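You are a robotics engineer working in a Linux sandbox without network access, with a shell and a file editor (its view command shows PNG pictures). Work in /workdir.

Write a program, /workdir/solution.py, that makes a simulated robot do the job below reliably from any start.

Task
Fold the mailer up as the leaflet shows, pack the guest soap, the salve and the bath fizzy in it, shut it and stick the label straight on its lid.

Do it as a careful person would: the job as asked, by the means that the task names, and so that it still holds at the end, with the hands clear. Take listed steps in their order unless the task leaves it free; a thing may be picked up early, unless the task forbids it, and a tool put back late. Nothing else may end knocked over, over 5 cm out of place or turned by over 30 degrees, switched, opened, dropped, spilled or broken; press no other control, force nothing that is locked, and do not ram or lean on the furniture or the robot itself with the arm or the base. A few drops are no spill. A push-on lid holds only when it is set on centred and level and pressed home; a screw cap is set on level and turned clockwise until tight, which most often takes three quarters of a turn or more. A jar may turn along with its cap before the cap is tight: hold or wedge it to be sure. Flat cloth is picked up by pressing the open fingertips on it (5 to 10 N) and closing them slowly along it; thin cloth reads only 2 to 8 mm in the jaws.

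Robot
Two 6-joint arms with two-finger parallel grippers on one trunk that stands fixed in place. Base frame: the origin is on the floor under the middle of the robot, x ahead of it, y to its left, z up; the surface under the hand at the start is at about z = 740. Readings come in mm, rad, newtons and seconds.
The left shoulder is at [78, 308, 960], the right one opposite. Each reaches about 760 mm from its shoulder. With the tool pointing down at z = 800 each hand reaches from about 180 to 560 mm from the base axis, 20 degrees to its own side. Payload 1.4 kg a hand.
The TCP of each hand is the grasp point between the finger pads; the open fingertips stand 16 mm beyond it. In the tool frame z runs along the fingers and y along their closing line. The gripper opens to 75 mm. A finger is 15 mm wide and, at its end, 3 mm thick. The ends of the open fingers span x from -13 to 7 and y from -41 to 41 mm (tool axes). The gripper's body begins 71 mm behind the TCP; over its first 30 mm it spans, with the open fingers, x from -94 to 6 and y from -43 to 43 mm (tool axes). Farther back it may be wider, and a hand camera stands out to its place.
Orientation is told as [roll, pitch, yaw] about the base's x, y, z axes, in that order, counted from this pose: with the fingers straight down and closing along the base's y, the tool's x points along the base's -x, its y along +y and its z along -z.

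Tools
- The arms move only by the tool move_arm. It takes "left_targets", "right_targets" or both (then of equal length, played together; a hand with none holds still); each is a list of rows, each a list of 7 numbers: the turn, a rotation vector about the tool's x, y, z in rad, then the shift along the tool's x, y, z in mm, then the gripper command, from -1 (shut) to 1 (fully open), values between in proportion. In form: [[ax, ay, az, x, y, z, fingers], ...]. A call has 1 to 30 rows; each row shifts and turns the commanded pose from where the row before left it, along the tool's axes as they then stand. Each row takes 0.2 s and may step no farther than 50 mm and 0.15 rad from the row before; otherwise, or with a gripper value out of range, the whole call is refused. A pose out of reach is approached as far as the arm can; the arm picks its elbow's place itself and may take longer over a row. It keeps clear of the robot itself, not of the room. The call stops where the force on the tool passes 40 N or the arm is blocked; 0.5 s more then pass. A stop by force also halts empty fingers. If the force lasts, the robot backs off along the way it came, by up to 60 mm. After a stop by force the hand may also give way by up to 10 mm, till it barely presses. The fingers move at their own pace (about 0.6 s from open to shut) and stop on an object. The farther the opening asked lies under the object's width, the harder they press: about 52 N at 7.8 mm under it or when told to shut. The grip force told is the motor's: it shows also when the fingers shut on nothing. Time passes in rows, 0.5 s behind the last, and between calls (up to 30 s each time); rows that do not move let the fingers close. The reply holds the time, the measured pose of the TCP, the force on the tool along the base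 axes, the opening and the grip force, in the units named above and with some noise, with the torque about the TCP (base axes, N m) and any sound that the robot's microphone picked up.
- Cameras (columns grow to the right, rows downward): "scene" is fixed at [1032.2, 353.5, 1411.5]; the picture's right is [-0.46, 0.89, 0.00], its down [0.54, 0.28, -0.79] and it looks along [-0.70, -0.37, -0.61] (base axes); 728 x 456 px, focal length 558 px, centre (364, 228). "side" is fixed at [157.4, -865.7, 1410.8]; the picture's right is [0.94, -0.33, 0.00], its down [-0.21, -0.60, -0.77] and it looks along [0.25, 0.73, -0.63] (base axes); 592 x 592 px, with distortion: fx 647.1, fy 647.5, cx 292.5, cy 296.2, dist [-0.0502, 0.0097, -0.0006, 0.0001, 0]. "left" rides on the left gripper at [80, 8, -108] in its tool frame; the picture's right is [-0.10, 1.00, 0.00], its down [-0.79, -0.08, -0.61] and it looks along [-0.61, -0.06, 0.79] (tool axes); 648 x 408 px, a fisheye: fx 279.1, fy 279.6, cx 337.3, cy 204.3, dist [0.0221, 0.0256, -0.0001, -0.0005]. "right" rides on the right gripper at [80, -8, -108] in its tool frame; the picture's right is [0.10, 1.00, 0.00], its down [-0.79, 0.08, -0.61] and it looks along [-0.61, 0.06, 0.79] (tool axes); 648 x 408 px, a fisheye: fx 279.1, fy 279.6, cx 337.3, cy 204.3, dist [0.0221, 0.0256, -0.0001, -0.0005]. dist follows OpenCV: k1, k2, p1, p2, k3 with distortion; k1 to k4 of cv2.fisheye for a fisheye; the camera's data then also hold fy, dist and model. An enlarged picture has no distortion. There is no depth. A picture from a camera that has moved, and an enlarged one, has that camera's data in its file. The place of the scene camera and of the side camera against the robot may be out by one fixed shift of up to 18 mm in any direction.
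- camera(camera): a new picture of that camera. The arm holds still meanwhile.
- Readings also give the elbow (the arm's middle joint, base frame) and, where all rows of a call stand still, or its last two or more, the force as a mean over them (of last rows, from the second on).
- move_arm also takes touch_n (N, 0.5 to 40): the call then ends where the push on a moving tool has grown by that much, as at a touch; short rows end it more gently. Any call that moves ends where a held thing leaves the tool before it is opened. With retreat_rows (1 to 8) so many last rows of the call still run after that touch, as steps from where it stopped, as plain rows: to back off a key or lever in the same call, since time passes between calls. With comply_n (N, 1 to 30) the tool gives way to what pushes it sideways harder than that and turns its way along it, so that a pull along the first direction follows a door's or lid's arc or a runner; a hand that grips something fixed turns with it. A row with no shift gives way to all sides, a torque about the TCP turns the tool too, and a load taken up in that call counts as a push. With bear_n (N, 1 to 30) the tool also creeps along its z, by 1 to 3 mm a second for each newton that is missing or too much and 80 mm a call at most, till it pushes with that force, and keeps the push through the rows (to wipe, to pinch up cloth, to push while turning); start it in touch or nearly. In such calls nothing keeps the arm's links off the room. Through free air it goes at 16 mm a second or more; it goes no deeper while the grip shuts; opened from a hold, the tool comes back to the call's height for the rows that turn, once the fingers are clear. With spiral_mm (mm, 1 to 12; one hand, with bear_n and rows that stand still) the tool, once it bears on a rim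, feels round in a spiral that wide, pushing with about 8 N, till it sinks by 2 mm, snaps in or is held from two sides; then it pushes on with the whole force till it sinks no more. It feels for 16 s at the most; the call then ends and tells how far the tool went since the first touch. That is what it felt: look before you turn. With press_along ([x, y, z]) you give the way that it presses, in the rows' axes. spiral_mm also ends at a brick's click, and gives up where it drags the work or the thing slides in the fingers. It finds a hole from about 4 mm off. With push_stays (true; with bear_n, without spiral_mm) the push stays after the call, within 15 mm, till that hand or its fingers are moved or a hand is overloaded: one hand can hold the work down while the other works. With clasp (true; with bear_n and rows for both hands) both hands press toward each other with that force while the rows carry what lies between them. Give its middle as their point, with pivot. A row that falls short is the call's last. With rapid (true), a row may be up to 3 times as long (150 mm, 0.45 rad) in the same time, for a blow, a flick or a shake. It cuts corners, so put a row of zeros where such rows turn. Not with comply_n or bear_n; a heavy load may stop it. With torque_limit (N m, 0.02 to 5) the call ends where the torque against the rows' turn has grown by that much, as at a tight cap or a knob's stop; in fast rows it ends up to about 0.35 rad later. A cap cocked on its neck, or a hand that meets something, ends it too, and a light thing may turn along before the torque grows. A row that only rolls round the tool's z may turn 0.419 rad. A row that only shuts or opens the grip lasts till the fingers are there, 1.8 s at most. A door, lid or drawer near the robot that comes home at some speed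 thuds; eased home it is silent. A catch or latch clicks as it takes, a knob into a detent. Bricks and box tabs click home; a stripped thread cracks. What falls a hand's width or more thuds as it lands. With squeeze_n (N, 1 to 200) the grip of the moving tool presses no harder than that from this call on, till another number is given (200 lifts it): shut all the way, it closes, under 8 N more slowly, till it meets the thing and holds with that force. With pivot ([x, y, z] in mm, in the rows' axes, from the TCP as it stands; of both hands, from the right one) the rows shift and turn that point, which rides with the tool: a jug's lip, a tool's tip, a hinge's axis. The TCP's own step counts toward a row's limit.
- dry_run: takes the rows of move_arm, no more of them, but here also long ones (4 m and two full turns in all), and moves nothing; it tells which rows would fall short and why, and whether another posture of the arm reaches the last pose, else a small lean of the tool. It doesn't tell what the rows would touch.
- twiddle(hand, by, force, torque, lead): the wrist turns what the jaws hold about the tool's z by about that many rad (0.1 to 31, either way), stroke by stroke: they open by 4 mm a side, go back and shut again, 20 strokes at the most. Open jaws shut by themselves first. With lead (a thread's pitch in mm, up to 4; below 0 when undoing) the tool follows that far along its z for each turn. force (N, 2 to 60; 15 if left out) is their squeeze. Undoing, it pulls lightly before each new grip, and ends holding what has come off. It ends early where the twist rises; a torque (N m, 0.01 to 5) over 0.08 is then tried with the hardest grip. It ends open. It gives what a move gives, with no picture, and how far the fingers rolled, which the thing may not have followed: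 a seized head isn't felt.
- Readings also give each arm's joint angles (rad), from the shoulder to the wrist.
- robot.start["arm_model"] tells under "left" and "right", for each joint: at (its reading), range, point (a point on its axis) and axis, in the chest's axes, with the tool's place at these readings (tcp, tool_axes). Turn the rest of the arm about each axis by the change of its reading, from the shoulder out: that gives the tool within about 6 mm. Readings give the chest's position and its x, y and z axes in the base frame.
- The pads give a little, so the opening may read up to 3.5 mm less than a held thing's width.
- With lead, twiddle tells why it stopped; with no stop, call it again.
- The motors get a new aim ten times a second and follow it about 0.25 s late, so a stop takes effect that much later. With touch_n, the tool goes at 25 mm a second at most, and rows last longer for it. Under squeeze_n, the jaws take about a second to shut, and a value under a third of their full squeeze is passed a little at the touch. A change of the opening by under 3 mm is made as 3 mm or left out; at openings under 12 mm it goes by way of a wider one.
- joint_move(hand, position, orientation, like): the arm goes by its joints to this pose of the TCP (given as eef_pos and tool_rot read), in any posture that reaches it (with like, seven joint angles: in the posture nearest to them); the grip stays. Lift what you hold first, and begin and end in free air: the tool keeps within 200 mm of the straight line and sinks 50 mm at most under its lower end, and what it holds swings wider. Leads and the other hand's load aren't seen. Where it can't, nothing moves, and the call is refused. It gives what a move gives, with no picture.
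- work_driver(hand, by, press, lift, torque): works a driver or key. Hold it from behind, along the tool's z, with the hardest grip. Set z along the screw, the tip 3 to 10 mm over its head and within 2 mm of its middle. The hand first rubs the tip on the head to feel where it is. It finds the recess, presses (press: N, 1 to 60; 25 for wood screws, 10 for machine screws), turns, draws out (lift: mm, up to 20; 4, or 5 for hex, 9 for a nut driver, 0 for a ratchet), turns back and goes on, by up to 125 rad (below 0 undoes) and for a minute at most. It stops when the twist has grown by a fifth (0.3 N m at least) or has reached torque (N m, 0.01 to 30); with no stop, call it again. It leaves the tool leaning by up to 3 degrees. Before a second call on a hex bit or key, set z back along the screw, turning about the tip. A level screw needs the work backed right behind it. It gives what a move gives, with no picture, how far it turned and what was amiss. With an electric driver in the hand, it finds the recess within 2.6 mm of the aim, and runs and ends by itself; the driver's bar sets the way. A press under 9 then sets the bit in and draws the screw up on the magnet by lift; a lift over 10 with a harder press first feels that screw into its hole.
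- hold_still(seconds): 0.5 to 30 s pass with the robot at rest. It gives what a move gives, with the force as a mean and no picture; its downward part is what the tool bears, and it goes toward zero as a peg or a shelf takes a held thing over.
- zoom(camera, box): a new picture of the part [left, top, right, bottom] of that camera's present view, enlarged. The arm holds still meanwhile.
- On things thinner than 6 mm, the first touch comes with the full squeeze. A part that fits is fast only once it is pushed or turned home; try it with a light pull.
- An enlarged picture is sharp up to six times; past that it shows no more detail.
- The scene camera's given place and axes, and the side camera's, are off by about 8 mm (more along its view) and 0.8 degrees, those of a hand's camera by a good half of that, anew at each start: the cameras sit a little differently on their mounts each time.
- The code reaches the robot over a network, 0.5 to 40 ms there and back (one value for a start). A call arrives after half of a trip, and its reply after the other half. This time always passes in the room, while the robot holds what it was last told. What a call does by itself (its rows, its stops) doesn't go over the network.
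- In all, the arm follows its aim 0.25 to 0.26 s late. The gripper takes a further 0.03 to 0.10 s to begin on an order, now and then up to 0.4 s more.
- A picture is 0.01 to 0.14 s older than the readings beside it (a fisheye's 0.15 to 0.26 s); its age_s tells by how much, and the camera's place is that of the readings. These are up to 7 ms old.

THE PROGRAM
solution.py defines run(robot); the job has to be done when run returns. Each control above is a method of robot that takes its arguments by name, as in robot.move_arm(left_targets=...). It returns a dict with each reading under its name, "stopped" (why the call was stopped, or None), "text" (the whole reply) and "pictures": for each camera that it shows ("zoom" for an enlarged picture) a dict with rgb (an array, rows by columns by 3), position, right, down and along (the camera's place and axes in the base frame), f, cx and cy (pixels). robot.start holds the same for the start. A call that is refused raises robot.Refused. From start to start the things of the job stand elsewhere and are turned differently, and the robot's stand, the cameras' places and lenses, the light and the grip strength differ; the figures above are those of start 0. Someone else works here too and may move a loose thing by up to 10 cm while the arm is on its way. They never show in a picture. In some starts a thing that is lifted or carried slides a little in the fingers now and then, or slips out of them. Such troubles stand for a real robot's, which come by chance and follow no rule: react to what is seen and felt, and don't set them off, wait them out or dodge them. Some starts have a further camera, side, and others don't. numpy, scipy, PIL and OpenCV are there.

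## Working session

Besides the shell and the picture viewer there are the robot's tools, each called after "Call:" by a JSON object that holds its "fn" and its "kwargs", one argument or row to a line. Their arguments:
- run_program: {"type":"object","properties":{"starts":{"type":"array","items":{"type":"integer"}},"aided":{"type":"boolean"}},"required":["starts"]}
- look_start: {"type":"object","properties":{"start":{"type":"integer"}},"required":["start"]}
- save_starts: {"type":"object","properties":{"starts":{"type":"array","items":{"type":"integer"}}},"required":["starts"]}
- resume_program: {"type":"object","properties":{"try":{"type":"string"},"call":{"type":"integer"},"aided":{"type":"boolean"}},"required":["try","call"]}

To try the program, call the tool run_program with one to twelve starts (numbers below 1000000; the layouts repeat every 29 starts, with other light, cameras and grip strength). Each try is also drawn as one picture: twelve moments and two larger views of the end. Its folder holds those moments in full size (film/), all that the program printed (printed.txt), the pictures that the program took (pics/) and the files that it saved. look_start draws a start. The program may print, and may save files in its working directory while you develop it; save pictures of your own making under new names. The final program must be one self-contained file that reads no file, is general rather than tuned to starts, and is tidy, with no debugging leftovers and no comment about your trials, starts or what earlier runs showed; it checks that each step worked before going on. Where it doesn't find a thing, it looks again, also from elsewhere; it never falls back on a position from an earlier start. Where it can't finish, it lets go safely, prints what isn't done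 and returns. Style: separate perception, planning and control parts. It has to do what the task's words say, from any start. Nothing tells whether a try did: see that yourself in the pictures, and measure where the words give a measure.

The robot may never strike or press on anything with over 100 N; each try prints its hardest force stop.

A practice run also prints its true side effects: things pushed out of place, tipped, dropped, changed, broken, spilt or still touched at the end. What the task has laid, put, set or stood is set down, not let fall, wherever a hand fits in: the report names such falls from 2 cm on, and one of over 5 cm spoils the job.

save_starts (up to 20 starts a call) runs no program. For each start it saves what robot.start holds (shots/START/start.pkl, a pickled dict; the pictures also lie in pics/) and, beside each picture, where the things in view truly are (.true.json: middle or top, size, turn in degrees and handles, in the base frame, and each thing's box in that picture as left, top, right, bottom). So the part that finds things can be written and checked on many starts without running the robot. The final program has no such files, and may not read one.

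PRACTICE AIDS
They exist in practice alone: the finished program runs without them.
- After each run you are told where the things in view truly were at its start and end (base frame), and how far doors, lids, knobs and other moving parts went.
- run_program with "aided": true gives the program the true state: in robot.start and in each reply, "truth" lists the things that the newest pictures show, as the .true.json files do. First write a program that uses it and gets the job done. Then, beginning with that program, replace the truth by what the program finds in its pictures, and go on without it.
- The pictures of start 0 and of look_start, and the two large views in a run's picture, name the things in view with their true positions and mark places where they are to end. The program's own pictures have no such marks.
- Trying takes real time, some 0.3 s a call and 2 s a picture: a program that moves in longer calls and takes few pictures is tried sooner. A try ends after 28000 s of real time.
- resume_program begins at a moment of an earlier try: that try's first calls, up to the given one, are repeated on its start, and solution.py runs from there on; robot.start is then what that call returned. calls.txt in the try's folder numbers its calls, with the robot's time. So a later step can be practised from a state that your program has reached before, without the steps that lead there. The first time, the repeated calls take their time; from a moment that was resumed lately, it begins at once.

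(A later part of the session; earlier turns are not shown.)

```bash
cd /workdir && sed -n 140,215p src/45_folds.py; for s in 63 64 67 68 69 70; do echo "== $s"; ./lg.sh 100 $s raise_walls fold_right_ears 2>/dev/null | cut -c1-220 | grep -E "plan_|heave_back|catch_wall|set_walls|raise_walls" | head -24; done | head -110
```

```text
    return max(((min(16, room.margin(hand, box @ for_hand(hand, [holding_flap(*hold)])[0].pose)), hold)
                for hold in holds), key=lambda option: option[0])


def plan_heave(room, hand, box, goal):
    """The holds with which a hand takes the flat lid, bends it up, lets it rest and, at `goal`, leans it back."""
    def option(wall, slant):
        rest = sprung_back(wall)
        spaces, holds = zip(*(best_hold(room, hand, frame, [(angle, flap, slant) for flap in flaps])
                              for frame, angle, flaps in ((box, 0, (50, 57, 65)), (box, wall, (24, 32, 40)),
                                                          (goal, rest, (25, 33)), (goal, rest - 25, (45, 52, 60)),
                                                          (box, wall / 2, (42,)))))
        return min(spaces) + wall / 3 - abs(slant) / 100, holds[:4]

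    return max(itertools.starmap(option, itertools.product(range(78, 95, 4), range(-2, 31, 2))))[1]


def plan_second_heave(room, hand, box):
    """The holds with which a hand takes the half-raised lid, bends it over, and flattens the flap again."""
    for least, wall, last, slant, flap in itertools.product((10, 0), range(116, 90, -4), range(76, 89, 4),
                                                            range(22, 51, 4), (24, 32, 40)):
        start, bent, slack = (56, flap, slant), (wall, -7, slant), (last, -13, slant)
        stroke = for_hand(hand, leave_flap(slack) + swing_lid(bent, slack) + swing_lid(start, bent))
        if all(room.margin(hand, box @ step.pose) > least for step in stroke):
            return start, bent, slack
    raise Failure("the back wall can't be bent over here")


def retake_flap(wall, flap, slant):
    """The hand comes steeply, so that it keeps off what stands beside the mailer."""
    pinch = holding_flap(wall, 55, slant)
    around = pinch.but((holding_flap(wall, flap, slant).pose - pinch.pose)[:3, 3], opening=52)
    return [around.but(back=50), around, pinch]


def leave_flap(hold):
    return [holding_flap(hold[0], 0, hold[2], 50).but(back=back) for back in (0, 45)]


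def catch_front_wall():
    """One finger presses the raised wall down to a known height, the other goes in under its edge."""
    def fork(y, z, opening, lean=25):
        return Waypoint((66, y, z), 0, (10, -lean), opening, finger=FORWARD)

    return [fork(-124, 85, 65), fork(-126, 17, 48), fork(-100, 12, 44), fork(-96, 17, 24), fork(-82, 32, 8),
            fork(-74, 38, 0)]


def holding_front(angle, radius=36.0, opening=0.0, x=60.0, slant=34.0):
    """Fingers that pinch the front wall from above, their tips `radius` from its crease."""
    spot = np.array([x, -56.5 - radius, CARD / 2])
    flat = Waypoint(spot, 0, (0, -90), opening)
    return flat.but(pose=panel_frames({"front": angle})["front"] @ turn_about(spot, (0, 0, 1), slant) @ flat.pose)


def anchor_front_wall(angle):
    """The half-raised wall is held down on the table, by a hand that leans away from the lid."""
    return holding_front(angle, 42, 0, 66, 14).but(force=4 * DOWN)


def pushing_front_ear(wall, ear):
    heading, *lean = (np.interp(ear, (-25, 142), ends) for ends in ((-45, 0), (30, 16), (-5, 0)))
    return pushing_panel("right front ear", (133, -84), {"front": wall, "right front ear": ear}, heading, lean,
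                         max(ear, 0) / 75)


def pushing_back_ear(wall, ear, name="right back ear", spot=(134, 89)):
    heading, *lean = (np.interp(ear, (-25, 50, 142), values) for values in
                      ((-95, -78, -10 - 1.3 * wall), (38, 38, 46), (30 - 0.4 * wall, -30, -30)))
    return pushing_panel(name, spot, {"back": wall, name: ear}, heading, lean, max(ear, 0) / 75)


def pushing_flap(wall, flap):
    step = pushing_back_ear(wall, flap, "right flap", (124, 178))
    return step.but(force=3.5 * step.force)

== 63
===== raise_walls call 136
    plan_place walls 353,-77,-94 (6) -> 373,-71,-92 (26) 2.1s
    plan_heave ['0,50,6', '90,24,6', '51,25,6', '26,45,6']
#153 raise_walls R(106,52,119) F(1,4,1) g2.0 | rf=25 back=83 lid=5 
#155 raise_walls R(105,124,99) F(-4,-7,0) g2.0 | back=52 lid=-2 | off -1,0,1
#161 raise_walls R(101,159,77) F(-1,-9,1) g2.0 | rf=42 back=40 | off -2,7,-1 z19 tilt13
#166   observe raise_walls left 378,-68,-94 moved -3,4,-2 pitch=14(13) roll=-2 back=40(40) ERR -0.4,-3.1,-0.8 
#167 raise_walls L(-70,-79,22) F(-3,-3,2) g43.8 | off 0,3,1 z19 tilt13
#168 raise_walls L(-70,-74,38) F(5,2,-1) g2.4 R(104,128,95) F(1,3,-3) g2.0 | rf=25 front=53 lid=6 back=51 | off -3,-4,1 z9 tilt8
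===== set_walls call 170
    plan_second_heave ((56, 24, 38), (116, -7, 38), (80, -13, 38))
#171 set_walls R(106,119,105) F(1,-7,1) g2.0 | off -6,-2,2 z10 tilt7
#172 set_walls R(106,9,110) F(7,5,-1) g2.0 | rf=-2 front=57 | off -15,-7,4 z6 tilt5
#174 set_walls R(109,83,115) F(-1,-7,0) g2.0 | rf=-11 lid=2 | off -11,-8,2 z6 tilt5
#176 set_walls R(141,84,145) F(-2,-7,-1) g49.6 | rf=3 back=61 | off -8,-7,1 z7 tilt6
#177 set_walls L(-70,-47,42) F(-5,-7,3) g2.4 | front=96 | off -2,4,2 z9 tilt8
#179 set_walls L(-71,-80,34) F(4,3,-2) g2.2 | front=59 back=60 lid=1 | off -2,-13,0 z6 tilt5
#185   observe set_walls left 367,-66,-94 moved -2,-11,0 front=54(54) back=59(59)  
== 64
===== raise_walls call 130
    plan_place walls 257,-101,-85 (-60) -> 372,-55,-96 (25) 3.0s
    plan_heave ['0,65,8', '78,40,8', '44,25,8', '19,52,8']
#147 raise_walls R(104,70,117) F(1,6,-6) g2.1 | rf=42 back=72 lid=4 
#149 raise_walls R(107,136,88) F(-2,-6,4) g2.1 | rf=26 back=43 lid=0 
#155 raise_walls R(96,162,69) F(1,-11,3) g2.1 | rf=59 lid=-2 tuck=10 back=34 | off 1,-3,4 z34 tilt14
#160   observe raise_walls left 364,-53,-90 moved 0,-8,6 pitch=13(14) roll=8 back=34(34) ERR -1.7,-5.0,1.7 trim 0,0,-6
#161 raise_walls L(-69,-80,22) F(-4,-3,2) g43.7 | lid=-4 back=28 | off 1,4,-2 z23 tilt8
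#162 raise_walls L(-73,-75,38) F(3,1,-1) g2.9 R(104,140,89) F(2,4,-1) g2.0 | rf=24 front=55 lid=5 tuck=1 back=42 | off -7,1,-1 z7 tilt5
===== set_walls call 164
    plan_second_heave ((56, 24, 38), (116, -7, 38), (80, -13, 38))
#165 set_walls R(106,117,106) F(1,-8,-1) g2.0 | rf=26 | off -13,3,1 z6 tilt4
#166 set_walls R(104,8,112) F(5,4,3) g2.1 | rf=-3 front=61 | off -21,-7,1 z4 tilt2
#168 set_walls R(107,84,118) F(-1,-8,1) g2.0 | rf=-12 lo=2 lid=3 | off -17,-5,1 z5 tilt2
#170 set_walls R(141,82,148) F(-3,-7,0) g49.9 | front=59 rf=6 | off -11,-4,-1 z6 tilt3
#171 set_walls L(-70,-44,40) F(-4,-6,4) g2.8 | front=101 back=58 | off -5,5,1 z5 tilt3
#173 set_walls L(-72,-80,35) F(4,3,-3) g2.8 | front=61 lid=1 | off -4,-8,-2 z4 tilt2
#179   observe set_walls left 358,-50,-92 moved -4,-6,-1 front=58(58) back=57(57)  trim -1,1,5
== 67
===== raise_walls call 150
    plan_place walls 319,-60,-90 (-25) -> 373,-46,-91 (26) 2.8s
    plan_heave ['0,50,10', '94,24,10', '54,25,10', '29,45,10']
#182 raise_walls R(108,42,118) F(2,3,-1) g2.0 | rf=27 back=90 lid=2 | off 0,0,1
#184 raise_walls R(107,120,101) F(0,-6,3) g2.0 | back=52 | off -1,1,1
#190 raise_walls R(100,151,84) F(0,-8,1) g2.0 | rf=41 lid=0 back=44 lo=2 | off -7,7,-2 z20 tilt14
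#195   observe raise_walls left 376,-39,-94 moved -8,3,-3 pitch=14(14) roll=-3 back=44(44) ERR -0.2,-3.6,-1.3 
#196 raise_walls L(-68,-81,21) F(-3,-2,1) g45.1 | off 0,4,1 z19 tilt13
#197 raise_walls L(-68,-74,38) F(5,2,-2) g4.8 R(107,122,100) F(1,3,-2) g2.0 | rf=26 front=47 lid=4 | off -4,-1,0 z9 tilt8
===== set_walls call 199
    plan_second_heave ((56, 24, 46), (116, -7, 46), (76, -13, 46))
#200 set_walls R(106,114,104) F(0,9,0) g2.0 | off -7,0,2 z9 tilt8
#201 set_walls R(105,5,110) F(2,-3,3) g2.0 | rf=-5 front=53 | off -14,-8,1 z7 tilt5
#203 set_walls R(109,88,117) F(0,-10,-1) g2.0 | rf=-12 front=56 lid=3 | off -8,-7,1 z9 tilt5
#205 set_walls R(136,91,149) F(-1,-7,-2) g50.3 | rf=2 back=62 | off -7,-8,0 z9 tilt5
#206 set_walls L(-69,-45,40) F(-5,-6,4) g2.4 | front=97 | off -3,6,2 z10 tilt6
#208 set_walls L(-70,-79,32) F(3,2,-2) g2.4 | front=60 lid=1 | off -1,-12,-1 z7 tilt4
#214   observe set_walls left 365,-39,-95 moved 1,-11,-1 front=56(55) back=59(59)  
== 68
===== raise_walls call 115
    plan_place walls 283,-66,-80 (-46) -> 375,-48,-89 (15) 2.7s
    plan_heave ['0,57,10', '86,32,10', '49,33,10', '24,45,10']
#132 raise_walls R(105,55,117) F(2,2,2) g2.2 | rf=33 back=81 lid=2 | off -1,-2,-1
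#134 raise_walls R(104,124,97) F(3,3,-1) g2.2 | back=49 lid=-1 | off -2,-1,0
#140 raise_walls R(101,158,72) F(0,-10,1) g2.2 | rf=42 back=39 | off -1,5,-1 z21 tilt15
#145   observe raise_walls left 377,-47,-90 moved -1,2,-1 pitch=15(15) roll=-3 back=39(39) ERR 0.6,-3.9,-0.7 
#146 raise_walls L(-67,-80,20) F(-4,-3,2) g44.6 | back=37 | off -1,3,1 z18 tilt13
#147 raise_walls L(-68,-75,37) F(5,2,-1) g2.5 R(103,128,94) F(0,3,-2) g2.2 | rf=33 front=53 lo=2 lid=5 back=50 | off -3,-3,0 z8 tilt7
===== set_walls call 149
    plan_second_heave ((56, 24, 46), (116, -7, 46), (80, -13, 46))
#150 set_walls R(108,115,104) F(2,-7,0) g1.9 | rf=26 lid=7 | off -10,-1,3 z8 tilt7
#151 set_walls R(111,8,108) F(6,5,1) g2.2 | rf=-2 front=59 | off -17,-10,3 z5 tilt4
#153 set_walls R(113,83,112) F(0,-10,-1) g1.9 | rf=-11 lt=2 lid=2 li=2 | off -14,-9,2 z5 tilt5
#155 set_walls R(138,82,148) F(-2,-6,-3) g50.2 | front=57 rf=4 back=61 | off -11,-8,1 z6 tilt5
#156 set_walls L(-69,-47,41) F(-4,-7,2) g2.2 | front=96 | off -3,3,2 z8 tilt7
#158 set_walls L(-69,-80,33) F(5,2,-3) g2.2 | front=58 lid=1 | off -3,-12,0 z5 tilt4
#164   observe set_walls left 365,-46,-91 moved -1,-12,-1 front=56(54) back=57(60)  
== 69
===== raise_walls call 120
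    plan_place walls 305,-96,-88 (-32) -> 373,-46,-91 (26) 2.5s
    plan_heave ['0,65,10', '90,32,10', '51,25,10', '26,45,10']
#137 raise_walls R(106,47,118) F(0,3,2) g2.2 | rf=33 back=85 lid=4 | off 1,0,-1
#139 raise_walls R(107,123,97) F(-2,-6,1) g2.2 | rf=26 back=50 lid=1 | off 0,0,-1
#145 raise_walls R(102,157,77) F(0,-8,0) g2.2 | rf=42 back=41 | off -2,9,-2 z20 tilt14
#150   observe raise_walls left 377,-43,-93 moved -3,5,-2 pitch=14(14) roll=-2 back=41(41) ERR -0.9,-4.7,-0.2 
#151 raise_walls L(-68,-81,21) F(-4,-4,3) g44.0 | off 1,5,0 z18 tilt13
#152 raise_walls L(-69,-77,37) F(2,0,0) g8.2 R(106,129,96) F(1,4,-1) g2.2 | rf=26 front=40 lid=4 | off -1,3,0 z10 tilt9
===== set_walls call 154
    plan_second_heave ((56, 24, 34), (116, -7, 34), (80, -13, 34))
#155 set_walls R(106,118,104) F(0,-6,0) g2.2 | off -5,5,2 z10 tilt8
#156 set_walls R(104,8,111) F(5,5,1) g2.2 | rf=-4 front=45 lo=2 | off -15,-4,1 z9 tilt5
#158 set_walls R(105,85,117) F(-1,-7,0) g2.2 | rf=-11 lid=2 | off -11,-1,1 z9 tilt6
#160 set_walls R(143,82,143) F(-1,-4,-1) g49.7 | front=44 rf=7 | off -9,-1,0 z8 tilt7
#161 set_walls L(-68,-47,41) F(-3,-6,2) g8.2 | front=85 back=61 | off -3,16,2 z6 tilt5
#163 set_walls L(-68,-82,34) F(4,4,-2) g2.6 | front=59 lid=0 | off -2,-9,0 z4 tilt4
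#169   observe set_walls left 367,-39,-92 moved -3,-10,0 front=48(48) back=59(60)  
== 70
===== raise_walls call 120
    plan_place walls 319,-23,-87 (-29) -> 373,10,-90 (26) 2.1s
    plan_heave ['0,57,8', '90,24,8', '51,25,8', '26,45,8']
#137 raise_walls R(107,50,118) F(1,1,3) g2.1 | rf=26 back=85 lid=4 | off -1,-1,-1
#139 raise_walls R(107,123,98) F(0,-6,0) g2.1 | back=50 lid=2 | off -1,0,-1
#145 raise_walls R(101,156,79) F(1,-8,2) g2.1 | rf=42 lid=0 back=41 | off -4,6,-2 z20 tilt14
#150   observe raise_walls left 377,14,-92 moved -4,4,-2 pitch=13(14) roll=-3 back=41(41)  
#151 raise_walls L(-68,-80,21) F(-3,-3,3) g43.9 | off 1,2,0 z19 tilt13
#152 raise_walls L(-69,-74,38) F(5,2,-2) g5.1 R(106,127,96) F(-1,4,-2) g2.1 | rf=25 front=46 lid=5 | off -2,-1,0 z9 tilt8
===== set_walls call 154
    plan_second_heave ((56, 24, 30), (116, -7, 30), (76, -13, 30))
#155 set_walls R(106,117,104) F(1,-7,0) g2.1 | off -5,0,2 z9 tilt8
#156 set_walls R(104,5,112) F(5,3,2) g2.1 | rf=-4 front=52 lo=2 | off -14,-8,1 z8 tilt5
#158 set_walls R(105,89,117) F(0,-8,0) g2.1 | rf=-11 front=57 lid=3 | off -10,-8,1 z9 tilt5
```

```bash
cd /workdir && ls runs/103_start66/pics | head -30; grep -n "" runs/103_start66/calls.txt | sed -n 150,166p | cut -c1-140
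```

```text
160_zoom.json
160_zoom.png
161_right.json
161_right.png
162_left.json
162_left.png
163_zoom.json
163_zoom.png
187_zoom.json
187_zoom.png
188_right.json
188_right.png
189_left.json
189_left.png
190_zoom.json
190_zoom.png
200_zoom.json
200_zoom.png
201_right.json
201_right.png
202_left.json
202_left.png
203_zoom.json
203_zoom.png
206_zoom.json
206_zoom.png
207_right.json
207_right.png
208_left.json
208_left.png
150:150 206.4 s move_arm
151:151 209.4 s move_arm
152:152 210.1 s move_arm
153:153 212.9 s move_arm
154:154 217.9 s move_arm
155:155 219.4 s move_arm
156:156 220.4 s hold_still
157:157 220.5 s zoom
158:158 220.5 s camera
159:159 220.5 s camera
160:160 220.6 s zoom
161:161 224.6 s move_arm
162:162 227.0 s move_arm
163:163 228.0 s hold_still
164:164 231.3 s move_arm
165:165 232.3 s hold_still
166:166 233.9 s move_arm
```

```bash
cd /workdir && P=runs/103_start66/pics; python tmp/mm.py 2 640 $P/160_zoom.png $P/163_zoom.png $P/161_right.png $P/162_left.png
```

```text
(no output)
```

View /workdir/tmp/m.png

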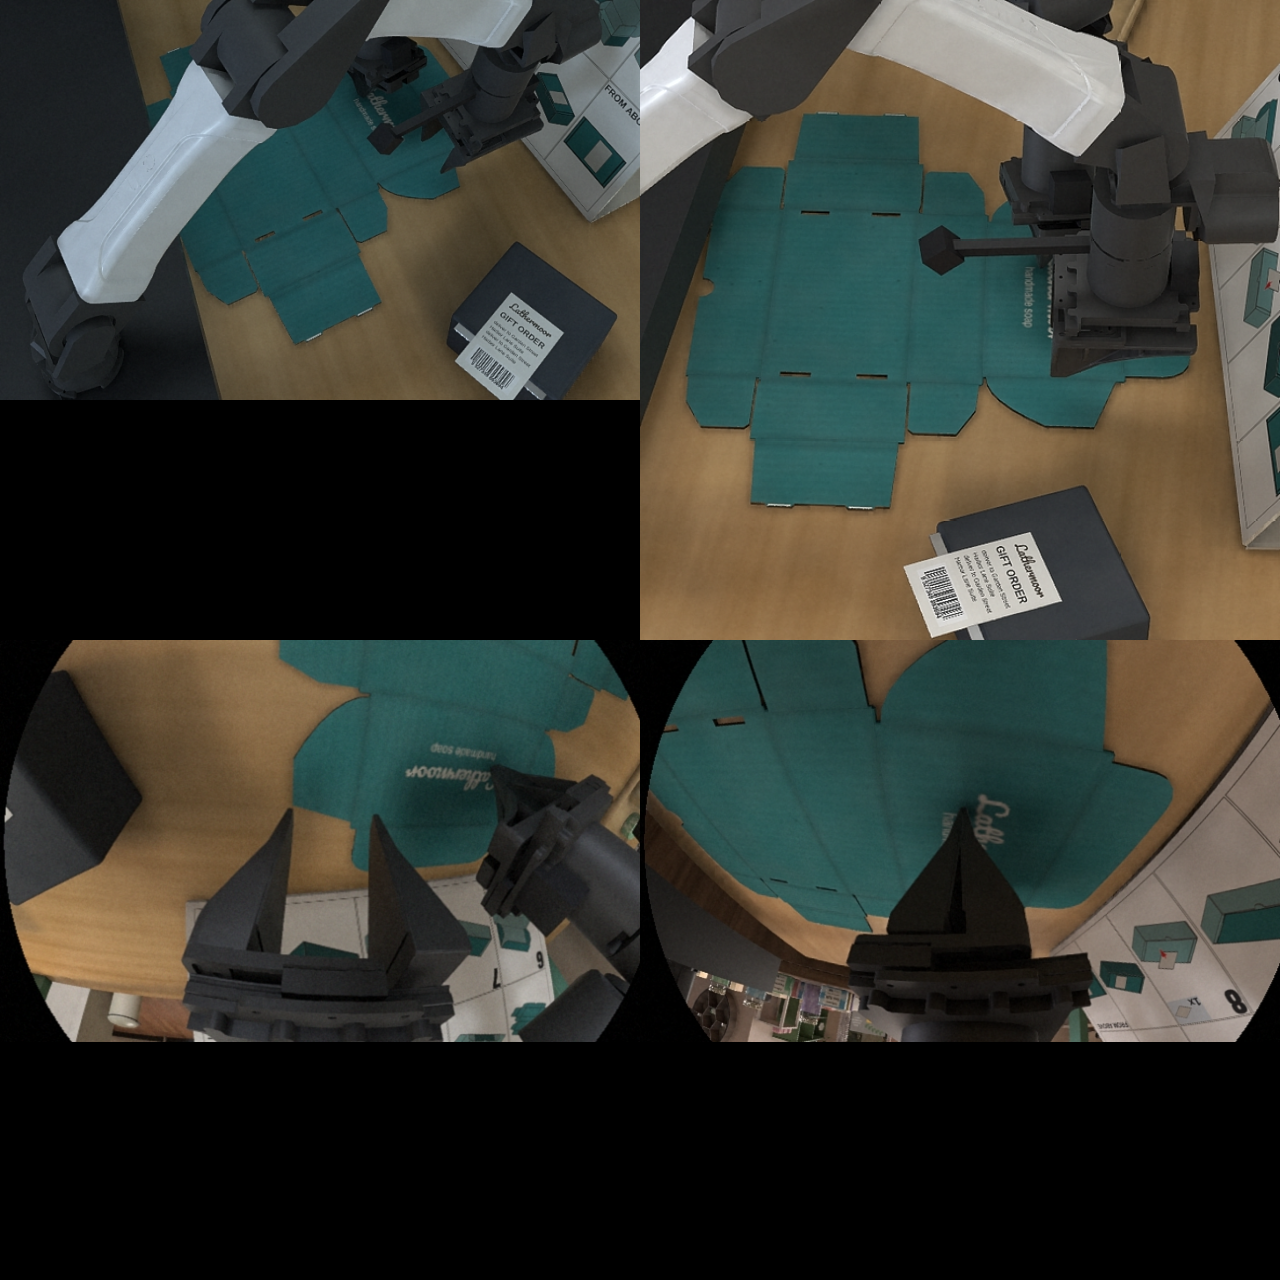

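```bash
cd /workdir && P=runs/103_start66/pics; python tmp/mm.py 2 560 $P/187_zoom.png $P/190_zoom.png; cat src/48_places.py; sed -n 1,75p src/42_room.py
```

```text
def make_stages():
    """For each stage of the work: the mailer's shape, how much table it needs before its middle, and key waypoints."""
    def ends(*strokes):
        return [step for stroke in strokes for step in stroke[:2] + stroke[:1:-2]]

    walls = {"front": 87, "back": 87} | {f"{hand} {wall} ear": 90 for hand in HANDS for wall in ("front", "back")}
    sides = [walls | {f"{hand} {part}": 90 for hand in hands for part in ("outer", "top", "inner")}
             for hands in (["right"], HANDS)]
    wing = scoop_wing() + ends(raise_wing(), leave_wing(), roll_wing(), pressing_side(0))
    flap = ends(*fold_ear("lid", 89, 160), clamp_tuck(), square_flap(91))
    return {
        "flat": ({}, 46, {"left": pin_down((30, 172), -45, (24, -24)),
                          "right": ends(brace_flap(), scoop_flap(), swing_lid((0, 55, 6), (82, 36, 6)))}),
        "walls": ({"back": 40}, 75, {"left": catch_front_wall() + [anchor_front_wall(104)],
                                     "right": [holding_flap(47, 33, 8), holding_flap(22, 60, 8)]
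                                     + ends(swing_lid((56, 32, 50), (108, -7, 50)), leave_flap((84, 0, 50)))}),
        "ears": ({"front": 87, "back": 50}, 75,
                 {"left": ends(*fold_ear("front", 87, 115), *fold_ear("back", 87, 115), take_ears()),
                  "right": ends(*fold_ear("front", 87, 142), *fold_ear("back", 52, 142), stand_back_wall(52))}),
        "right side": (walls, 65, {"left": take_ears(), "right": wing}),
        "left side": (sides[0], 65, {"left": wing, "right": [holding_side()]}),
        "packing": (sides[1], 65, {"left": [setting_down(*spot).but((0, 0, up)) for up in (0, 80)
                                            for spot in ((0, 33), (52, 10), (-52, 24))] + pressing_side(0),
                                   "right": [holding_side()]}),
        "lid": (sides[1], 75, {"left": flap,
                               "right": flap + [holding_tuck(0, 80, 35)] + ends(roll_tuck()) + lower_lid()[2:6]}),
    }


STAGES = make_stages()


def room_for(room, stage, box):
    """The room (mm) that the mailer and the arms have at each key moment of a stage."""
    angles, footing, strokes = STAGES[stage]
    return np.array([1.5 * room.clearance(apply(box, mailer_points(angles))).min(),
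                     2 * (box[0, 3] - room.table_edge - footing) + 20,
                     *(room.margin(hand, box @ step.pose, step.opening)
                       for hand, stroke in strokes.items() for step in for_hand(hand, stroke))])


def plan_place(room, box, stage, *later):
    """The place near the present one that suits a stage of the work, and if it can, later ones."""
    def want(stage, place):
        return np.linalg.norm(np.maximum(26 - room_for(room, stage, on_table(*place)), 0), 4)

    def cost(place, later=later):
        return (want(stage, place) ** 2 + sum(min(want(name, place), 30) for name in later) + (place[2] + 90) ** 2 / 10
                + np.linalg.norm(place - place_of(box)) / 6 + np.linalg.norm(place[:2] - (360, -40)) / 10)

    start = min((np.array([x, y, -90]) for x in range(260, 501, 40) for y in range(-200, 51, 25)),
                key=lambda place: cost(place, ()))
    simplex = np.vstack([start, start + np.diag([20, 20, 4])])
    return on_table(*minimize(cost, start, method="Nelder-Mead",
                              options={"initial_simplex": simplex, "xatol": 2, "fatol": 2, "maxfev": 90}).x)


def step_towards(room, box, goal):
    """Where one drag can take the flat blank on its way to a goal, without pushing anything."""
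    def merit(change):
        gap = min(room.clearance(apply(on_table(*start + share * change), points)).min() for share in (0.5, 1))
        return 10 * min(gap, 12) - np.linalg.norm((change - way) * (1, 1, 3))

    start, points = place_of(box), mailer_points({})
    way = place_of(goal) - start
    way *= min(1, 75 / (np.hypot(*way[:2]) + 1.3 * abs(way[2])))
    return on_table(*start + climb(merit, way, (8, 8, 3), 1))


HAND_BALLS = np.array([(86, -8, -131, 21), (40, -8, -135, 8), (-50, 0, -58, 14), (-44, 0, -135, 30),
                       (-44, 0, -175, 34), *((x, y, -92, 14) for x in (-84, -44, -4) for y in (-33, 33))])
FINGER_BALLS = np.array([(0, 0, -5, 6), (-6, 0, -18, 11), (-4, 4, -38, 10), (-29, 4, -38, 10), (-6, 10, -62, 14),
                         (-42, 8, -60, 14), (-75, 10, -74, 14)])


def arm_balls(hand, angles, opening=None, bare=0.0, load=()):
    """Balls (x, y, z, radius) that fill an arm; with an opening also its fingers, but for `bare` mm."""
    tip, joints, axes = arm_chain(angles)
    balls = HAND_BALLS if opening is None else np.vstack(
        [HAND_BALLS] + [(FINGER_BALLS + (0, opening / 2, 0, 0)) * (1, side, 1, 1) for side in (-1, 1)])
    balls = np.vstack([balls[balls[:, 2] < -bare], *load])
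    forearm = joints[3] + np.outer((0, 60, 120, 180), rotation(FOREARM_BEND * axes[2]) @ unit(joints[2] - joints[3]))
    centres = np.vstack([apply(tip, balls[:, :3]), joints[4] - 61 * axes[4], joints[2], forearm])
    return np.c_[centres * (1, SIDE[hand], 1), np.r_[balls[:, 3], 42, 72, 46, 36, 42, 76]]


def mailer_points(angles):
    frames = panel_frames(angles)
    return np.vstack([apply(frames[name], panel.samples) for name, panel in PANELS.items()])


def mailer_balls(box, angles):
    """Small balls that cover the mailer."""
    return np.pad(apply(box, mailer_points(angles)), ((0, 0), (0, 1)), constant_values=CARD)


def gap_between(balls, others):
    return (cdist(balls[:, :3], others[:, :3]) - balls[:, 3:] - others[:, 3]).min()


def box_distance(points, centre, half):
    beyond = np.abs(points - centre) - half
    return np.linalg.norm(np.maximum(beyond, 0), axis=-1) + np.minimum(beyond.max(-1), 0)


TRUNK, SHOULDERS = ((0, 0, 821), (157, 440, 33)), ((60, 0, 905), (42, 342, 55))


class Room:
    """What stands around the mailer, as blocks: each a frame, a middle in it and half its size."""

    def __init__(self):
        self.blocks = {"trunk": (np.eye(4), *TRUNK), "unexplored": (on_table(0, 0, 0), 0, (2000, 2000, 70))}
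        self.set_limit(560)
        self.table_edge = 0.0
        self.loads = {hand: [] for hand in HANDS}
        self.misread = {hand: np.zeros(3) for hand in HANDS}   # the robot keeps clear of itself by its readings

    def set_leaflet(self, foot):
        self.blocks["leaflet"] = (foot @ turn_about((0, 0, 0), RIGHTWARD, -20), (0, 200, 0), (900, 200, 400))

    def set_limit(self, y):
        self.blocks["beyond"] = (on_table(0, y + 500, 0), 0, (2000, 500, 2000))

    def furnish(self, label, goods):
        """The label lies on its feeder, and the goods on a tray beyond which the arms don't go."""
        soap, salve, fizzy = (goods[name][:2, 3] for name in GOODS)
        tray = on_table(*(0.4 * soap + 0.3 * salve + 0.3 * fizzy), np.degrees(np.arctan2(*(soap - fizzy)[::-1])) - 106)
        del self.blocks["unexplored"]
        self.blocks["tray"] = (tray, 0, (85, 110, 15))
        self.set_limit(max(410, *apply(tray, [(*corner, 0) for corner in rectangle(85, 110)])[:, 1] + 20))
        self.set_feeder(label)

    def set_feeder(self, label):
        self.blocks |= {"feeder": (label, (0, 38, -LABEL_HEIGHT), (60, 60, 76)), "label": (label, 0, (30, 45, 1))}

    def clearance(self, points, *names):
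        """How far points are from the nearest block, or from the nearest of these."""
        return np.min([box_distance((points - frame[:3, 3]) @ frame[:3, :3], middle, half)
                       for frame, middle, half in map(self.blocks.get, names or self.blocks)], 0)

    def within_bounds(self, points):
        """Whether points lie over the part of the table on which the left hand works."""
        return (self.clearance(points, "leaflet", "beyond") > 20) & (points[..., 0] > self.table_edge) & (points[..., 1] > -150)
```

View /workdir/tmp/m.png

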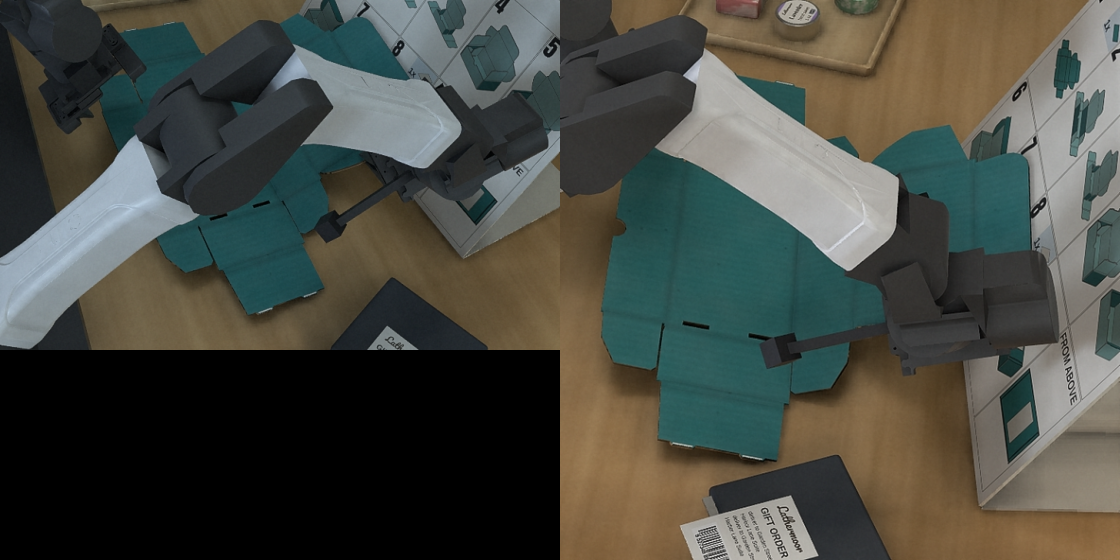

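```bash
cd /workdir && cat vw.py | head -80; sed -n 75,143p src/42_room.py
```

```text
import sys; sys.path.insert(0,'/workdir')
from lib import *
import lib,pickle,glob,time
np.set_printoptions(suppress=True, linewidth=170, precision=1)
def load(d,want=''):
    out=[]
    with open(d+'/views.pkl','rb') as f:
        while True:
            try: x=pickle.load(f)
            except EOFError: return out
            if want in x['tag']:
                v=View.__new__(View); v.__dict__.update(x); v.rgb=cv2.imdecode(x['rgb'],1).astype(np.float32); out.append(v)
def montage(ims,cols,w=480,name='/workdir/tmp/m.png'):
    ims=[cv2.resize(np.clip(i,0,255).astype(np.uint8),(w,int(i.shape[0]*w/i.shape[1])),interpolation=cv2.INTER_AREA) for i in ims]; h=max(i.shape[0] for i in ims)
    ims=[np.pad(i,((0,h-i.shape[0]),(0,0),(0,0))) for i in ims]; ims+=[ims[0]*0]*(-len(ims)%cols)
    cv2.imwrite(name,np.vstack([np.hstack(ims[i:i+cols]) for i in range(0,len(ims),cols)])[:,:,::-1])
def tr(V,name):
    for v in V:
        for t in v.truth:
            if t['name']==name: return np.array([*t['centre'][:2],t['yaw']])
import io
class Up(pickle.Unpickler):
    def persistent_load(s,n): return getattr(lib,n)
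def ck(path): return Up(io.BytesIO(pickle.load(open(path,'rb'))['blob'])).load()
L=pickle.load(open('/workdir/tmp/layouts.pkl','rb'))
def start_views(s):
    V={c:View(p) for c,p in pickle.load(open(f'/workdir/shots/{s}/start.pkl','rb'))['pictures'].items()}
    for v in V.values(): v.rgb=v.rgb*white_balance(v)
    return V
def true_room(s):
    l=L[s]; r=Room(); G={n:on_table(*p[:2],y)@pose((0,0,5)) for n,(p,y) in l['goods'].items()}
    r.set_leaflet(l['leaflet']); r.blocks|={n:(G[n],0,GOODS[n]) for n in G}; r.furnish(l['label']@pose((0,0,75)),G); r.table_edge=apply(l['box'],mailer_points({}))[:,0].min()-10; r.goods=G; return r
SHORT={'front wall':'front','back wall':'back','lid':'lid'}
def tname(n):
    n=n.replace('mailer ','')
    return SHORT.get(n,n.replace('wall top','top').replace(' wall','').replace('lid wing','flap').replace('lid ','').replace('tuck flap','tuck'))
def abbr(n): return ''.join(w[0] for w in n.split()) if ' ' in n else n
def observations(d):
    """lazy list of observations: dict(n,hand,names,tag,raw views)"""
    out={}
    with open(d+'/views.pkl','rb') as f:
        while True:
            try: x=pickle.load(f)
            except EOFError: break
            if x['obs']: out.setdefault(x['obs'][0],[]).append(x)
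    return out
def decode(xs):
    V={}
    for x in xs:
        v=View.__new__(View); v.__dict__.update(x); v.rgb=(cv2.imdecode(x['rgb'],1)*x['gain']).astype(np.float32); V[x['cam']]=v
    return V
def true_state(V):
    v0=list(V.values())[0]
    T={t['name']:t for v in V.values() for t in v.truth}; m=T.get('mailer')
    P={tname(n):t for n,t in T.items() if 'now' in t}; A={n:t['now'] for n,t in P.items()}|{'pitch':m['tilt']}; B=on_table(*m['centre'][:2],m['yaw'])
    for w in('front','back'):
        ears=[n for n in P if n.endswith(w+' ear') or w=='back' and 'flap' in n]
        if w not in P and ears:
            def err(a):
                fr=panel_frames(v0.angles|A|{w:a}); return sum(np.linalg.norm(apply(B@fr[n],[*(PANELS[n].outline.min(0)+PANELS[n].outline.max(0))/2,1.5])-P[n]['centre'])**2 for n in ears)
            A[w]=float(min(np.arange(0,140),key=err))
    return v0.gauge@B,A
def wire(v,box,angles,col=(255,0,0),im=None):
    im=np.clip(v.rgb,0,255).astype(np.uint8).copy() if im is None else im; fr=panel_frames(angles)
    for n,p in PANELS.items(): cv2.polylines(im,[np.round(16*v.pixels(apply(box@fr[n],rim(p.outline,1.5)))).astype(np.int32)],True,col,1,cv2.LINE_AA,4)
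    return im
def why(room,hand,tip,opening=None):
    a=joint_angles(hand,tip); e=2*np.degrees(np.r_[a-JOINT_LOW,JOINT_HIGH-a]); C={f'J{e.argmin()%6+1}{"-+"[e.argmin()//6]}':e.min(),'reach':10+spare_reach(a)}
    B=arm_balls(hand,a); d=B[:,2]-TABLE_Z-B[:,3]; C[f'table{d.argmin()}']=d.min()
    for n,(f,m,h) in room.blocks.items():
        d=box_distance((B[:,:3]-f[:3,3])@f[:3,:3],m,h)-B[:,3]; C[f'{n[:4]}{d.argmin()}']=d.min()
    k=min(C,key=C.get); return f'{C[k]:.0f}{k}'
        return (self.clearance(points, "leaflet", "beyond") > 20) & (points[..., 0] > self.table_edge) & (points[..., 1] > -150)

    @contextlib.contextmanager
    def loaded(self, hand, balls):
        """Meanwhile a hand carries what these balls, in the frame of its fingertips, cover."""
        self.loads[hand] = balls
        try:
            yield
        finally:
            self.loads[hand] = []

    def in_the_way(self, hand, tip, opening):
        """Balls round an arm that the other one has to keep off, both in truth and by the readings."""
        balls = arm_balls(hand, joint_angles(hand, tip), opening) + (0, 0, 0, 4)
        return np.vstack([balls, balls + (*(self.misread[hand] - self.misread[OTHER[hand]]), 0)])

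    def free(self, hand, balls):
        body = [box_distance(balls[:, :3] + self.misread[hand], *part) for part in (TRUNK, SHOULDERS)]
        return (np.min([self.clearance(balls[:, :3]), balls[:, 2] - TABLE_Z, *body], 0) - balls[:, 3]).min()

    def margin(self, hand, tip, opening=None):
        """How much room (mm) an arm has at this pose; a degree to a joint's end counts as 2 mm."""
        angles = joint_angles(hand, tip)
        ends = 2 * np.degrees(np.r_[angles - JOINT_LOW, JOINT_HIGH - angles].min())
        if ends < 0:
            return ends - separation(as_right(hand, arm_chain(angles)[0]), tip)[0]
        ends = min(ends, 10 + spare_reach(angles))
        if opening is not None:
            ends = min(ends, self.clearance(finger_edges(tip, opening)).min() + 10)
        return min(self.free(hand, arm_balls(hand, angles)), ends)

    def space(self, hand, tip, obstacles, opening=0.0):
        """The same, with these obstacles in the room."""
        return min(self.margin(hand, tip), gap_between(arm_balls(hand, joint_angles(hand, tip), opening), obstacles))

    def route(self, hand, start, goal, opening, obstacles, care=1):
        """Poses on a short way through the joints' space that keeps off the room and the obstacles."""
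        def clearance(angles):
            balls = arm_balls(hand, angles, opening, load=self.loads[hand])
            return min(self.free(hand, balls), gap_between(balls, obstacles))

        def steps(*corners):
            return np.vstack([np.linspace(a, b, 2 + int(np.abs((b - a) * JOINT_LEVER).max() / 18))[1:]
                              for a, b in zip(corners, corners[1:])])

        def corners():
            """Ways round the straight one, then ways by the arm's place of rest; each with its drawback."""
            detours = np.random.default_rng(0).normal(size=(150, 6)) * np.linspace(0, 160, 150)[:, None] / JOINT_LEVER
            yield from ((0.0, first + np.outer((0.2, 0.8), last - first) + detour) for detour in detours)
            yield from ((40.0, [joint_angles(hand, rest_pose(hand)) + detour]) for detour in detours[::3])

        first, last = (joint_angles(hand, within_reach(hand, tip)) for tip in (start, goal))
        at_first, at_last = clearance(first), clearance(last)
        best, least = None, np.inf
        for lack, via in corners():
            way = steps(first, *np.clip(via, JOINT_LOW + 0.1, JOINT_HIGH - 0.05), last)
            count = np.arange(len(way))
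            wanted = np.minimum(ELBOW_ROOM * care ** 0.5, np.minimum(at_first + 2 * care * count, at_last + 2 * count[::-1]) - 2)
            for index in np.argsort(count % 5, kind="stable"):
                lack += max(0.0, wanted[index] - clearance(way[index])) ** 2
                if lack >= least:
                    break
            else:
                best, least = way, lack
                if lack == 0:
                    break
        return [as_right(hand, arm_chain(angles)[0]) for angles in best[-3::-2][::-1]] + [goal]
```

```bash
cd /workdir && cat > tmp/p1.py <<'E'
from vw import *
for s in range(20):
    r=true_room(s); box=plan_place(r,L[s]['box'],'flat','walls')
    out=f'{s} flat {place_of(box).round()} '
    for b in (40,29):
        lib.STAGES['walls']=({'back':b},)+lib.STAGES['walls'][1:]
        g=plan_place(r,box,'walls','ears'); m=room_for(r,'walls',g)
        out+=f'| {b}: {place_of(g).round()} arms {m[2:].min():.0f} edge {m[1]:.0f} leant29 {r.clearance(apply(g,mailer_points({"back":29}))).min():.0f} '
    h=plan_heave(r,'right',box,g); out+=f'{h[1]}'
    out+=' again '+str([round(best_hold(r,'right',g,[(w,f,h[1][2]) for f in (24,32,40)])[0]) for w in (86,94,102)])
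    print(out,flush=True)
E
timeout 550 ./py tmp/p1.py
```

```text
0 flat [ 331. -113.  -91.] | 40: [ 371. -148.  -97.] arms 26 edge 302 leant29 18 | 29: [ 371. -148.  -97.] arms 26 edge 302 leant29 18 (86, 40, 6) again [16, -1, -18]
1 flat [372. -75. -98.] | 40: [373. -70. -92.] arms 26 edge 76 leant29 81 | 29: [373. -70. -92.] arms 26 edge 76 leant29 81 (90, 24, 8) again [16, 16, -15]
2 flat [ 314. -152.  -99.] | 40: [ 367. -178.  -98.] arms 21 edge 171 leant29 15 | 29: [ 367. -178.  -98.] arms 21 edge 171 leant29 15 (90, 32, 14) again [16, 16, 6]
3 flat [371. -70. -98.] | 40: [373. -53. -91.] arms 26 edge 71 leant29 78 | 29: [373. -53. -91.] arms 26 edge 71 leant29 78 (90, 24, 8) again [16, 16, -17]
4 flat [326. -81. -91.] | 40: [ 373. -100.  -94.] arms 27 edge 303 leant29 17 | 29: [ 373. -100.  -94.] arms 27 edge 303 leant29 17 (90, 32, 8) again [16, 10, -9]
5 flat [335. -49. -90.] | 40: [374. -66. -92.] arms 27 edge 49 leant29 17 | 29: [374. -66. -92.] arms 27 edge 49 leant29 17 (94, 24, 8) again [16, 16, -18]
6 flat [ 240. -101.  -84.] | 40: [369. -51. -98.] arms 23 edge 439 leant29 -18 | 29: [352. -45. -90.] arms 5 edge 404 leant29 5 (82, 32, 10) again [16, 16, -8]
7 flat [370. -75. -98.] | 40: [373. -73. -94.] arms 26 edge 37 leant29 105 | 29: [373. -73. -94.] arms 26 edge 37 leant29 105 (90, 24, 8) again [16, 16, -23]
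8 flat [242. -86. -80.] | 40: [372. -31. -96.] arms 25 edge 415 leant29 -5 | 29: [361. -44. -90.] arms 14 edge 393 leant29 10 (78, 40, 8) again [16, 16, -22]
9 flat [321. -61. -89.] | 40: [373. -46. -91.] arms 26 edge 403 leant29 32 | 29: [373. -44. -91.] arms 26 edge 403 leant29 32 (94, 24, 10) again [16, 16, -4]
10 flat [243. -87. -80.] | 40: [366. -45. -88.] arms 14 edge 402 leant29 4 | 29: [363. -42. -89.] arms 13 edge 395 leant29 8 (82, 32, 10) again [16, 14, -1]
11 flat [ 281. -106.  -87.] | 40: [372. -31. -92.] arms 25 edge 377 leant29 16 | 29: [373. -30. -90.] arms 26 edge 378 leant29 17 (82, 32, 10) again [16, 16, -5]
12 flat [360. -42. -95.] | 40: [373.   6. -90.] arms 26 edge 112 leant29 20 | 29: [373.   6. -90.] arms 26 edge 112 leant29 20 (90, 24, 8) again [16, 15, -20]
13 flat [ 274. -126.  -91.] | 40: [372. -55. -98.] arms 26 edge 421 leant29 -9 | 29: [359. -75. -90.] arms 12 edge 396 leant29 9 (78, 40, 8) again [16, 12, -12]
14 flat [341. -71. -91.] | 40: [ 375. -104.  -95.] arms 28 edge 71 leant29 18 | 29: [ 375. -104.  -95.] arms 28 edge 71 leant29 18 (94, 24, 8) again [16, 10, -9]
15 flat [ 289. -121.  -91.] | 40: [ 371. -150.  -97.] arms 25 edge 386 leant29 8 | 29: [ 366. -148.  -94.] arms 19 edge 377 leant29 14 (78, 40, 6) again [16, 5, -16]
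16 flat [351. -50. -93.] | 40: [381. -34. -92.] arms 26 edge 29 leant29 43 | 29: [381. -34. -92.] arms 26 edge 29 leant29 43 (90, 24, 8) again [16, 16, -20]
17 flat [ 289. -145.  -96.] | 40: [371. -95. -98.] arms 26 edge 503 leant29 -2 | 29: [363. -86. -92.] arms 16 edge 487 leant29 11 (78, 40, 8) again [16, 11, -12]
18 flat [369. -50. -97.] | 40: [399. -38. -95.] arms 25 edge 26 leant29 70 | 29: [399. -38. -95.] arms 25 edge 26 leant29 70 (90, 24, 8) again [16, 16, -20]
19 flat [ 291. -103.  -88.] | 40: [371. -61. -91.] arms 24 edge 352 leant29 16 | 29: [371. -61. -91.] arms 24 edge 352 leant29 16 (86, 32, 10) again [16, 16, 3]
```

```bash
cd /workdir && cat > tmp/e.py <<'E'
from rep import *
rep('src/48_places.py','"walls": ({"back": 40}','"walls": ({"back": 32}')
cut('src/45_folds.py','def plan_heave(','def plan_second_heave','''def plan_heave(room, hand, box, goal, start=0, slants=range(-2, 31, 2)):
    """The holds with which a hand takes the lid, bends it up, lets it rest and, at `goal`, leans it back."""
    def option(wall, slant):
        rest = sprung_back(wall)
        spaces, holds = zip(*(best_hold(room, hand, frame, [(angle, flap, slant) for flap in flaps])
                              for frame, angle, flaps in ((box, start, (50, 57, 65)), (box, wall, (24, 32, 40)),
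                                                          (goal, rest, (25, 33)), (goal, rest - 25, (45, 52, 60)),
                                                          (box, wall / 2, (42,)))))
        return min(spaces) + wall / 3 - abs(slant) / 100, holds[:4]

    return max(itertools.starmap(option, itertools.product(range(78, 95, 4), slants)))[1]


''')
cut('src/60_job.py','    def heave_back_wall(','    def catch_wall','''    def heave(self, start, bent, slack):
        """The back wall is bent up by the lid's flap."""
        stroke = swing_lid(start, bent)
        with self.pinned("left", [(10, -20)], stroke, {"back": bent[0]}):
            self.go("right", stroke)
            self.rig.wait(SETTING_TIME)
            self.go("right", swing_lid(bent, slack, effort=0), 80)
        self.angles |= {"back": slack[0], "right flap": slack[1]}
        self.rest("left")

    def start_back_wall(self):
        """Bend the back wall up and pull the mailer to where there is more room; returns the hold on the flap."""
        goal = self.better_place("walls", "ears")
        flat, bent, slack, _ = plan_heave(self.room, "right", self.box, self.box if goal is None else goal)
        self.take_flap(flat)
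        self.heave(flat, bent, slack)
        self.carry("right", goal, 0)
        return slack

''')
cut('src/60_job.py','    def raise_walls(','    def take_front_wall','''    def raise_walls(self):
        hold, place = self.start_back_wall(), self.box
        for attempt in attempts("the front and back walls don't stay up", 4):
            if attempt:
                hold = (self.angles["back"], 55, hold[2])
                self.do("right", retake_flap(hold, self.angles["right flap"]))
                require(self.holds("right"), "the lid's flap was missed")
                self.carry("right", place, 0)
            _, bent, slack, leant = plan_heave(self.room, "right", place, place, hold[0], hold[2:])
            if slack[0] > hold[0] + 3:
                self.heave(hold, bent, slack)
                hold = slack
            if not (self.catch_wall((hold[0], *slack[1:]), (hold[0] - 25, *leant[1:])) and self.set_walls()):
                self.let_go("right", FORK, 40, 0)
            self.leave_front_wall()
            self.observe("left", "front", "back")
            if min(self.angles["front"], self.angles["back"]) > 42:
                break

''')
cut('src/45_folds.py','def retake_flap(','def leave_flap','''def retake_flap(hold, flap):
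    """The hand comes steeply to a flap that stands at this angle, and so keeps off what is beside the mailer."""
    pinch = holding_flap(*hold)
    around = pinch.but((holding_flap(hold[0], flap, hold[2]).pose - pinch.pose)[:3, 3], opening=52)
    return [around.but(back=50), around, pinch]


''')
E
PYTHONPATH=. python tmp/e.py && grep -n "heave" exp/dev.py; python build.py exp/e61.py runs/100_start66/ck_raise_walls.pkl
```

```text
114:spy('plan_heave',lambda r,*a:[fmt(x) for x in r]); spy('plan_second_heave',lambda r,*a:r); spy('plan_label',lambda r,*a:r); spy('calibrate',lambda r,m,s,*a:(len(s),fmt(place_of(r))))
resume at call 130
```

Call:
{"fn": "resume_program", "kwargs": {
  "try": "100_start66",
  "call": 130,
  "aided": true
}}

```text
start 66: the program ran to its end; ended at 370 s after 130 calls; force stops 0; side effects: wj mailer front is still touched; wj mailer right dust is still touched; picture: runs/104_start66/film.png
truly, at the start (base frame, mm): mailer middle [267.0, -109.0, 741.0], turned -61.0 degrees; guest soap middle [313.0, 368.0, 757.0], turned 83.0 degrees; mailer inside top [270.0, -107.0, 743.0], turned -61.0 degrees; salve middle [376.0, 323.0, 756.0], turned 75.0 degrees; bath fizzy middle [434.0, 380.0, 756.0], turned -100.0 degrees; label middle [429.0, -409.0, 815.0], turned -63.0 degrees; gift order tray middle [367.0, 358.0, 747.0], turned 80.0 degrees; mailer front wall middle [192.0, -150.0, 741.0], turned to 0.0 degrees (shut 90.0, open 0.0); mailer back wall middle [342.0, -68.0, 741.0], turned to -0.0 degrees (shut 90.0, open 0.0); mailer left outer wall middle [206.0, 2.0, 741.0], turned to -0.0 degrees (shut 90.0, open 0.0); mailer left lid wing middle [364.0, 67.0, 741.0], turned to 0.0 degrees (shut 90.0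, open 0.0); mailer left front ear middle [136.0, -45.0, 741.0], turned to -0.0 degrees (shut 90.0, open 0.0); mailer left back ear middle [283.0, 36.0, 741.0], turned to 0.0 degrees (shut 90.0, open 0.0); mailer left wall top middle [190.0, 31.0, 741.0], turned to 0.0 degrees (shut 90.0, open 0.0); mailer right outer wall middle [328.0, -221.0, 741.0], turned to -0.0 degrees (shut 90.0, open 0.0); mailer left inner wall middle [175.0, 59.0, 741.0], turned to 0.0 degrees (shut 90.0, open 0.0)
truly, at the end (base frame, mm): mailer middle [360.0, -91.0, 756.0], turned -86.0 degrees; guest soap middle [313.0, 368.0, 757.0], turned 83.0 degrees; mailer inside top [365.0, -90.0, 756.0], turned -86.0 degrees; salve middle [376.0, 323.0, 756.0], turned 75.0 degrees; bath fizzy middle [434.0, 380.0, 756.0], turned -100.0 degrees; label middle [429.0, -409.0, 815.0], turned -63.0 degrees; mailer right lid wing middle [520.0, -181.0, 810.0], turned to 43.9 degrees (shut 90.0, open 0.0); mailer left front ear middle [276.0, 24.0, 781.0], turned to 0.3 degrees (shut 90.0, open 0.0); mailer front wall middle [284.0, -95.0, 785.0], turned to 32.7 degrees (shut 90.0, open 0.0); mailer right back ear middle [449.0, -205.0, 761.0], turned to -0.1 degrees (shut 90.0, open 0.0); mailer lid middle [518.0, -79.0, 793.0], turned to -2.7 degrees (shut 90.0, open 0.0); mailer left outer wall middle [352.0, 36.0, 752.0], turned to 0.7 degrees (shut 90.0, open 0.0); mailer tuck flap middle [591.0, -73.0, 826.0], turned to 1.2 degrees (shut 90.0, open 0.0); mailer back wall middle [442.0, -85.0, 759.0], turned to 36.3 degrees (shut 90.0, open 0.0); mailer left wall top middle [349.0, 69.0, 752.0], turned to 0.8 degrees (shut 90.0, open 0.0); mailer right outer wall middle [369.0, -218.0, 759.0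], turned to 0.3 degrees (shut 90.0, open 0.0)
truly, parts that move: mailer front wall turns from 90 (shut) to 0 (open) degrees: 0 at the start, 0 to 61.4 on the way, 32.7 at the end; mailer back wall turns from 90 (shut) to 0 (open) degrees: -0 at the start, -0 to 81.6 on the way, 36.3 at the end; mailer left outer wall turns from 90 (shut) to 0 (open) degrees: -0 at the start, -0 to 2.5 on the way, 0.7 at the end; mailer left lid wing turns from 90 (shut) to 0 (open) degrees: 0 at the start, 0 to 0.1 on the way, 0.1 at the end; mailer left front ear turns from 90 (shut) to 0 (open) degrees: -0 at the start, -0 to 0.3 on the way, 0.3 at the end; mailer left back ear turns from 90 (shut) to 0 (open) degrees: 0 at the start, 0 to 0 on the way, 0 at the end; mailer left wall top turns from 90 (shut) to 0 (open) degrees: 0 at the start, -0.1 to 1.3 on the way, 0.8 at the end; mailer right outer wall turns from 90 (shut) to 0 (open) degrees: -0 at the start, -0 to 0.4 on the way, 0.3 at the end
```

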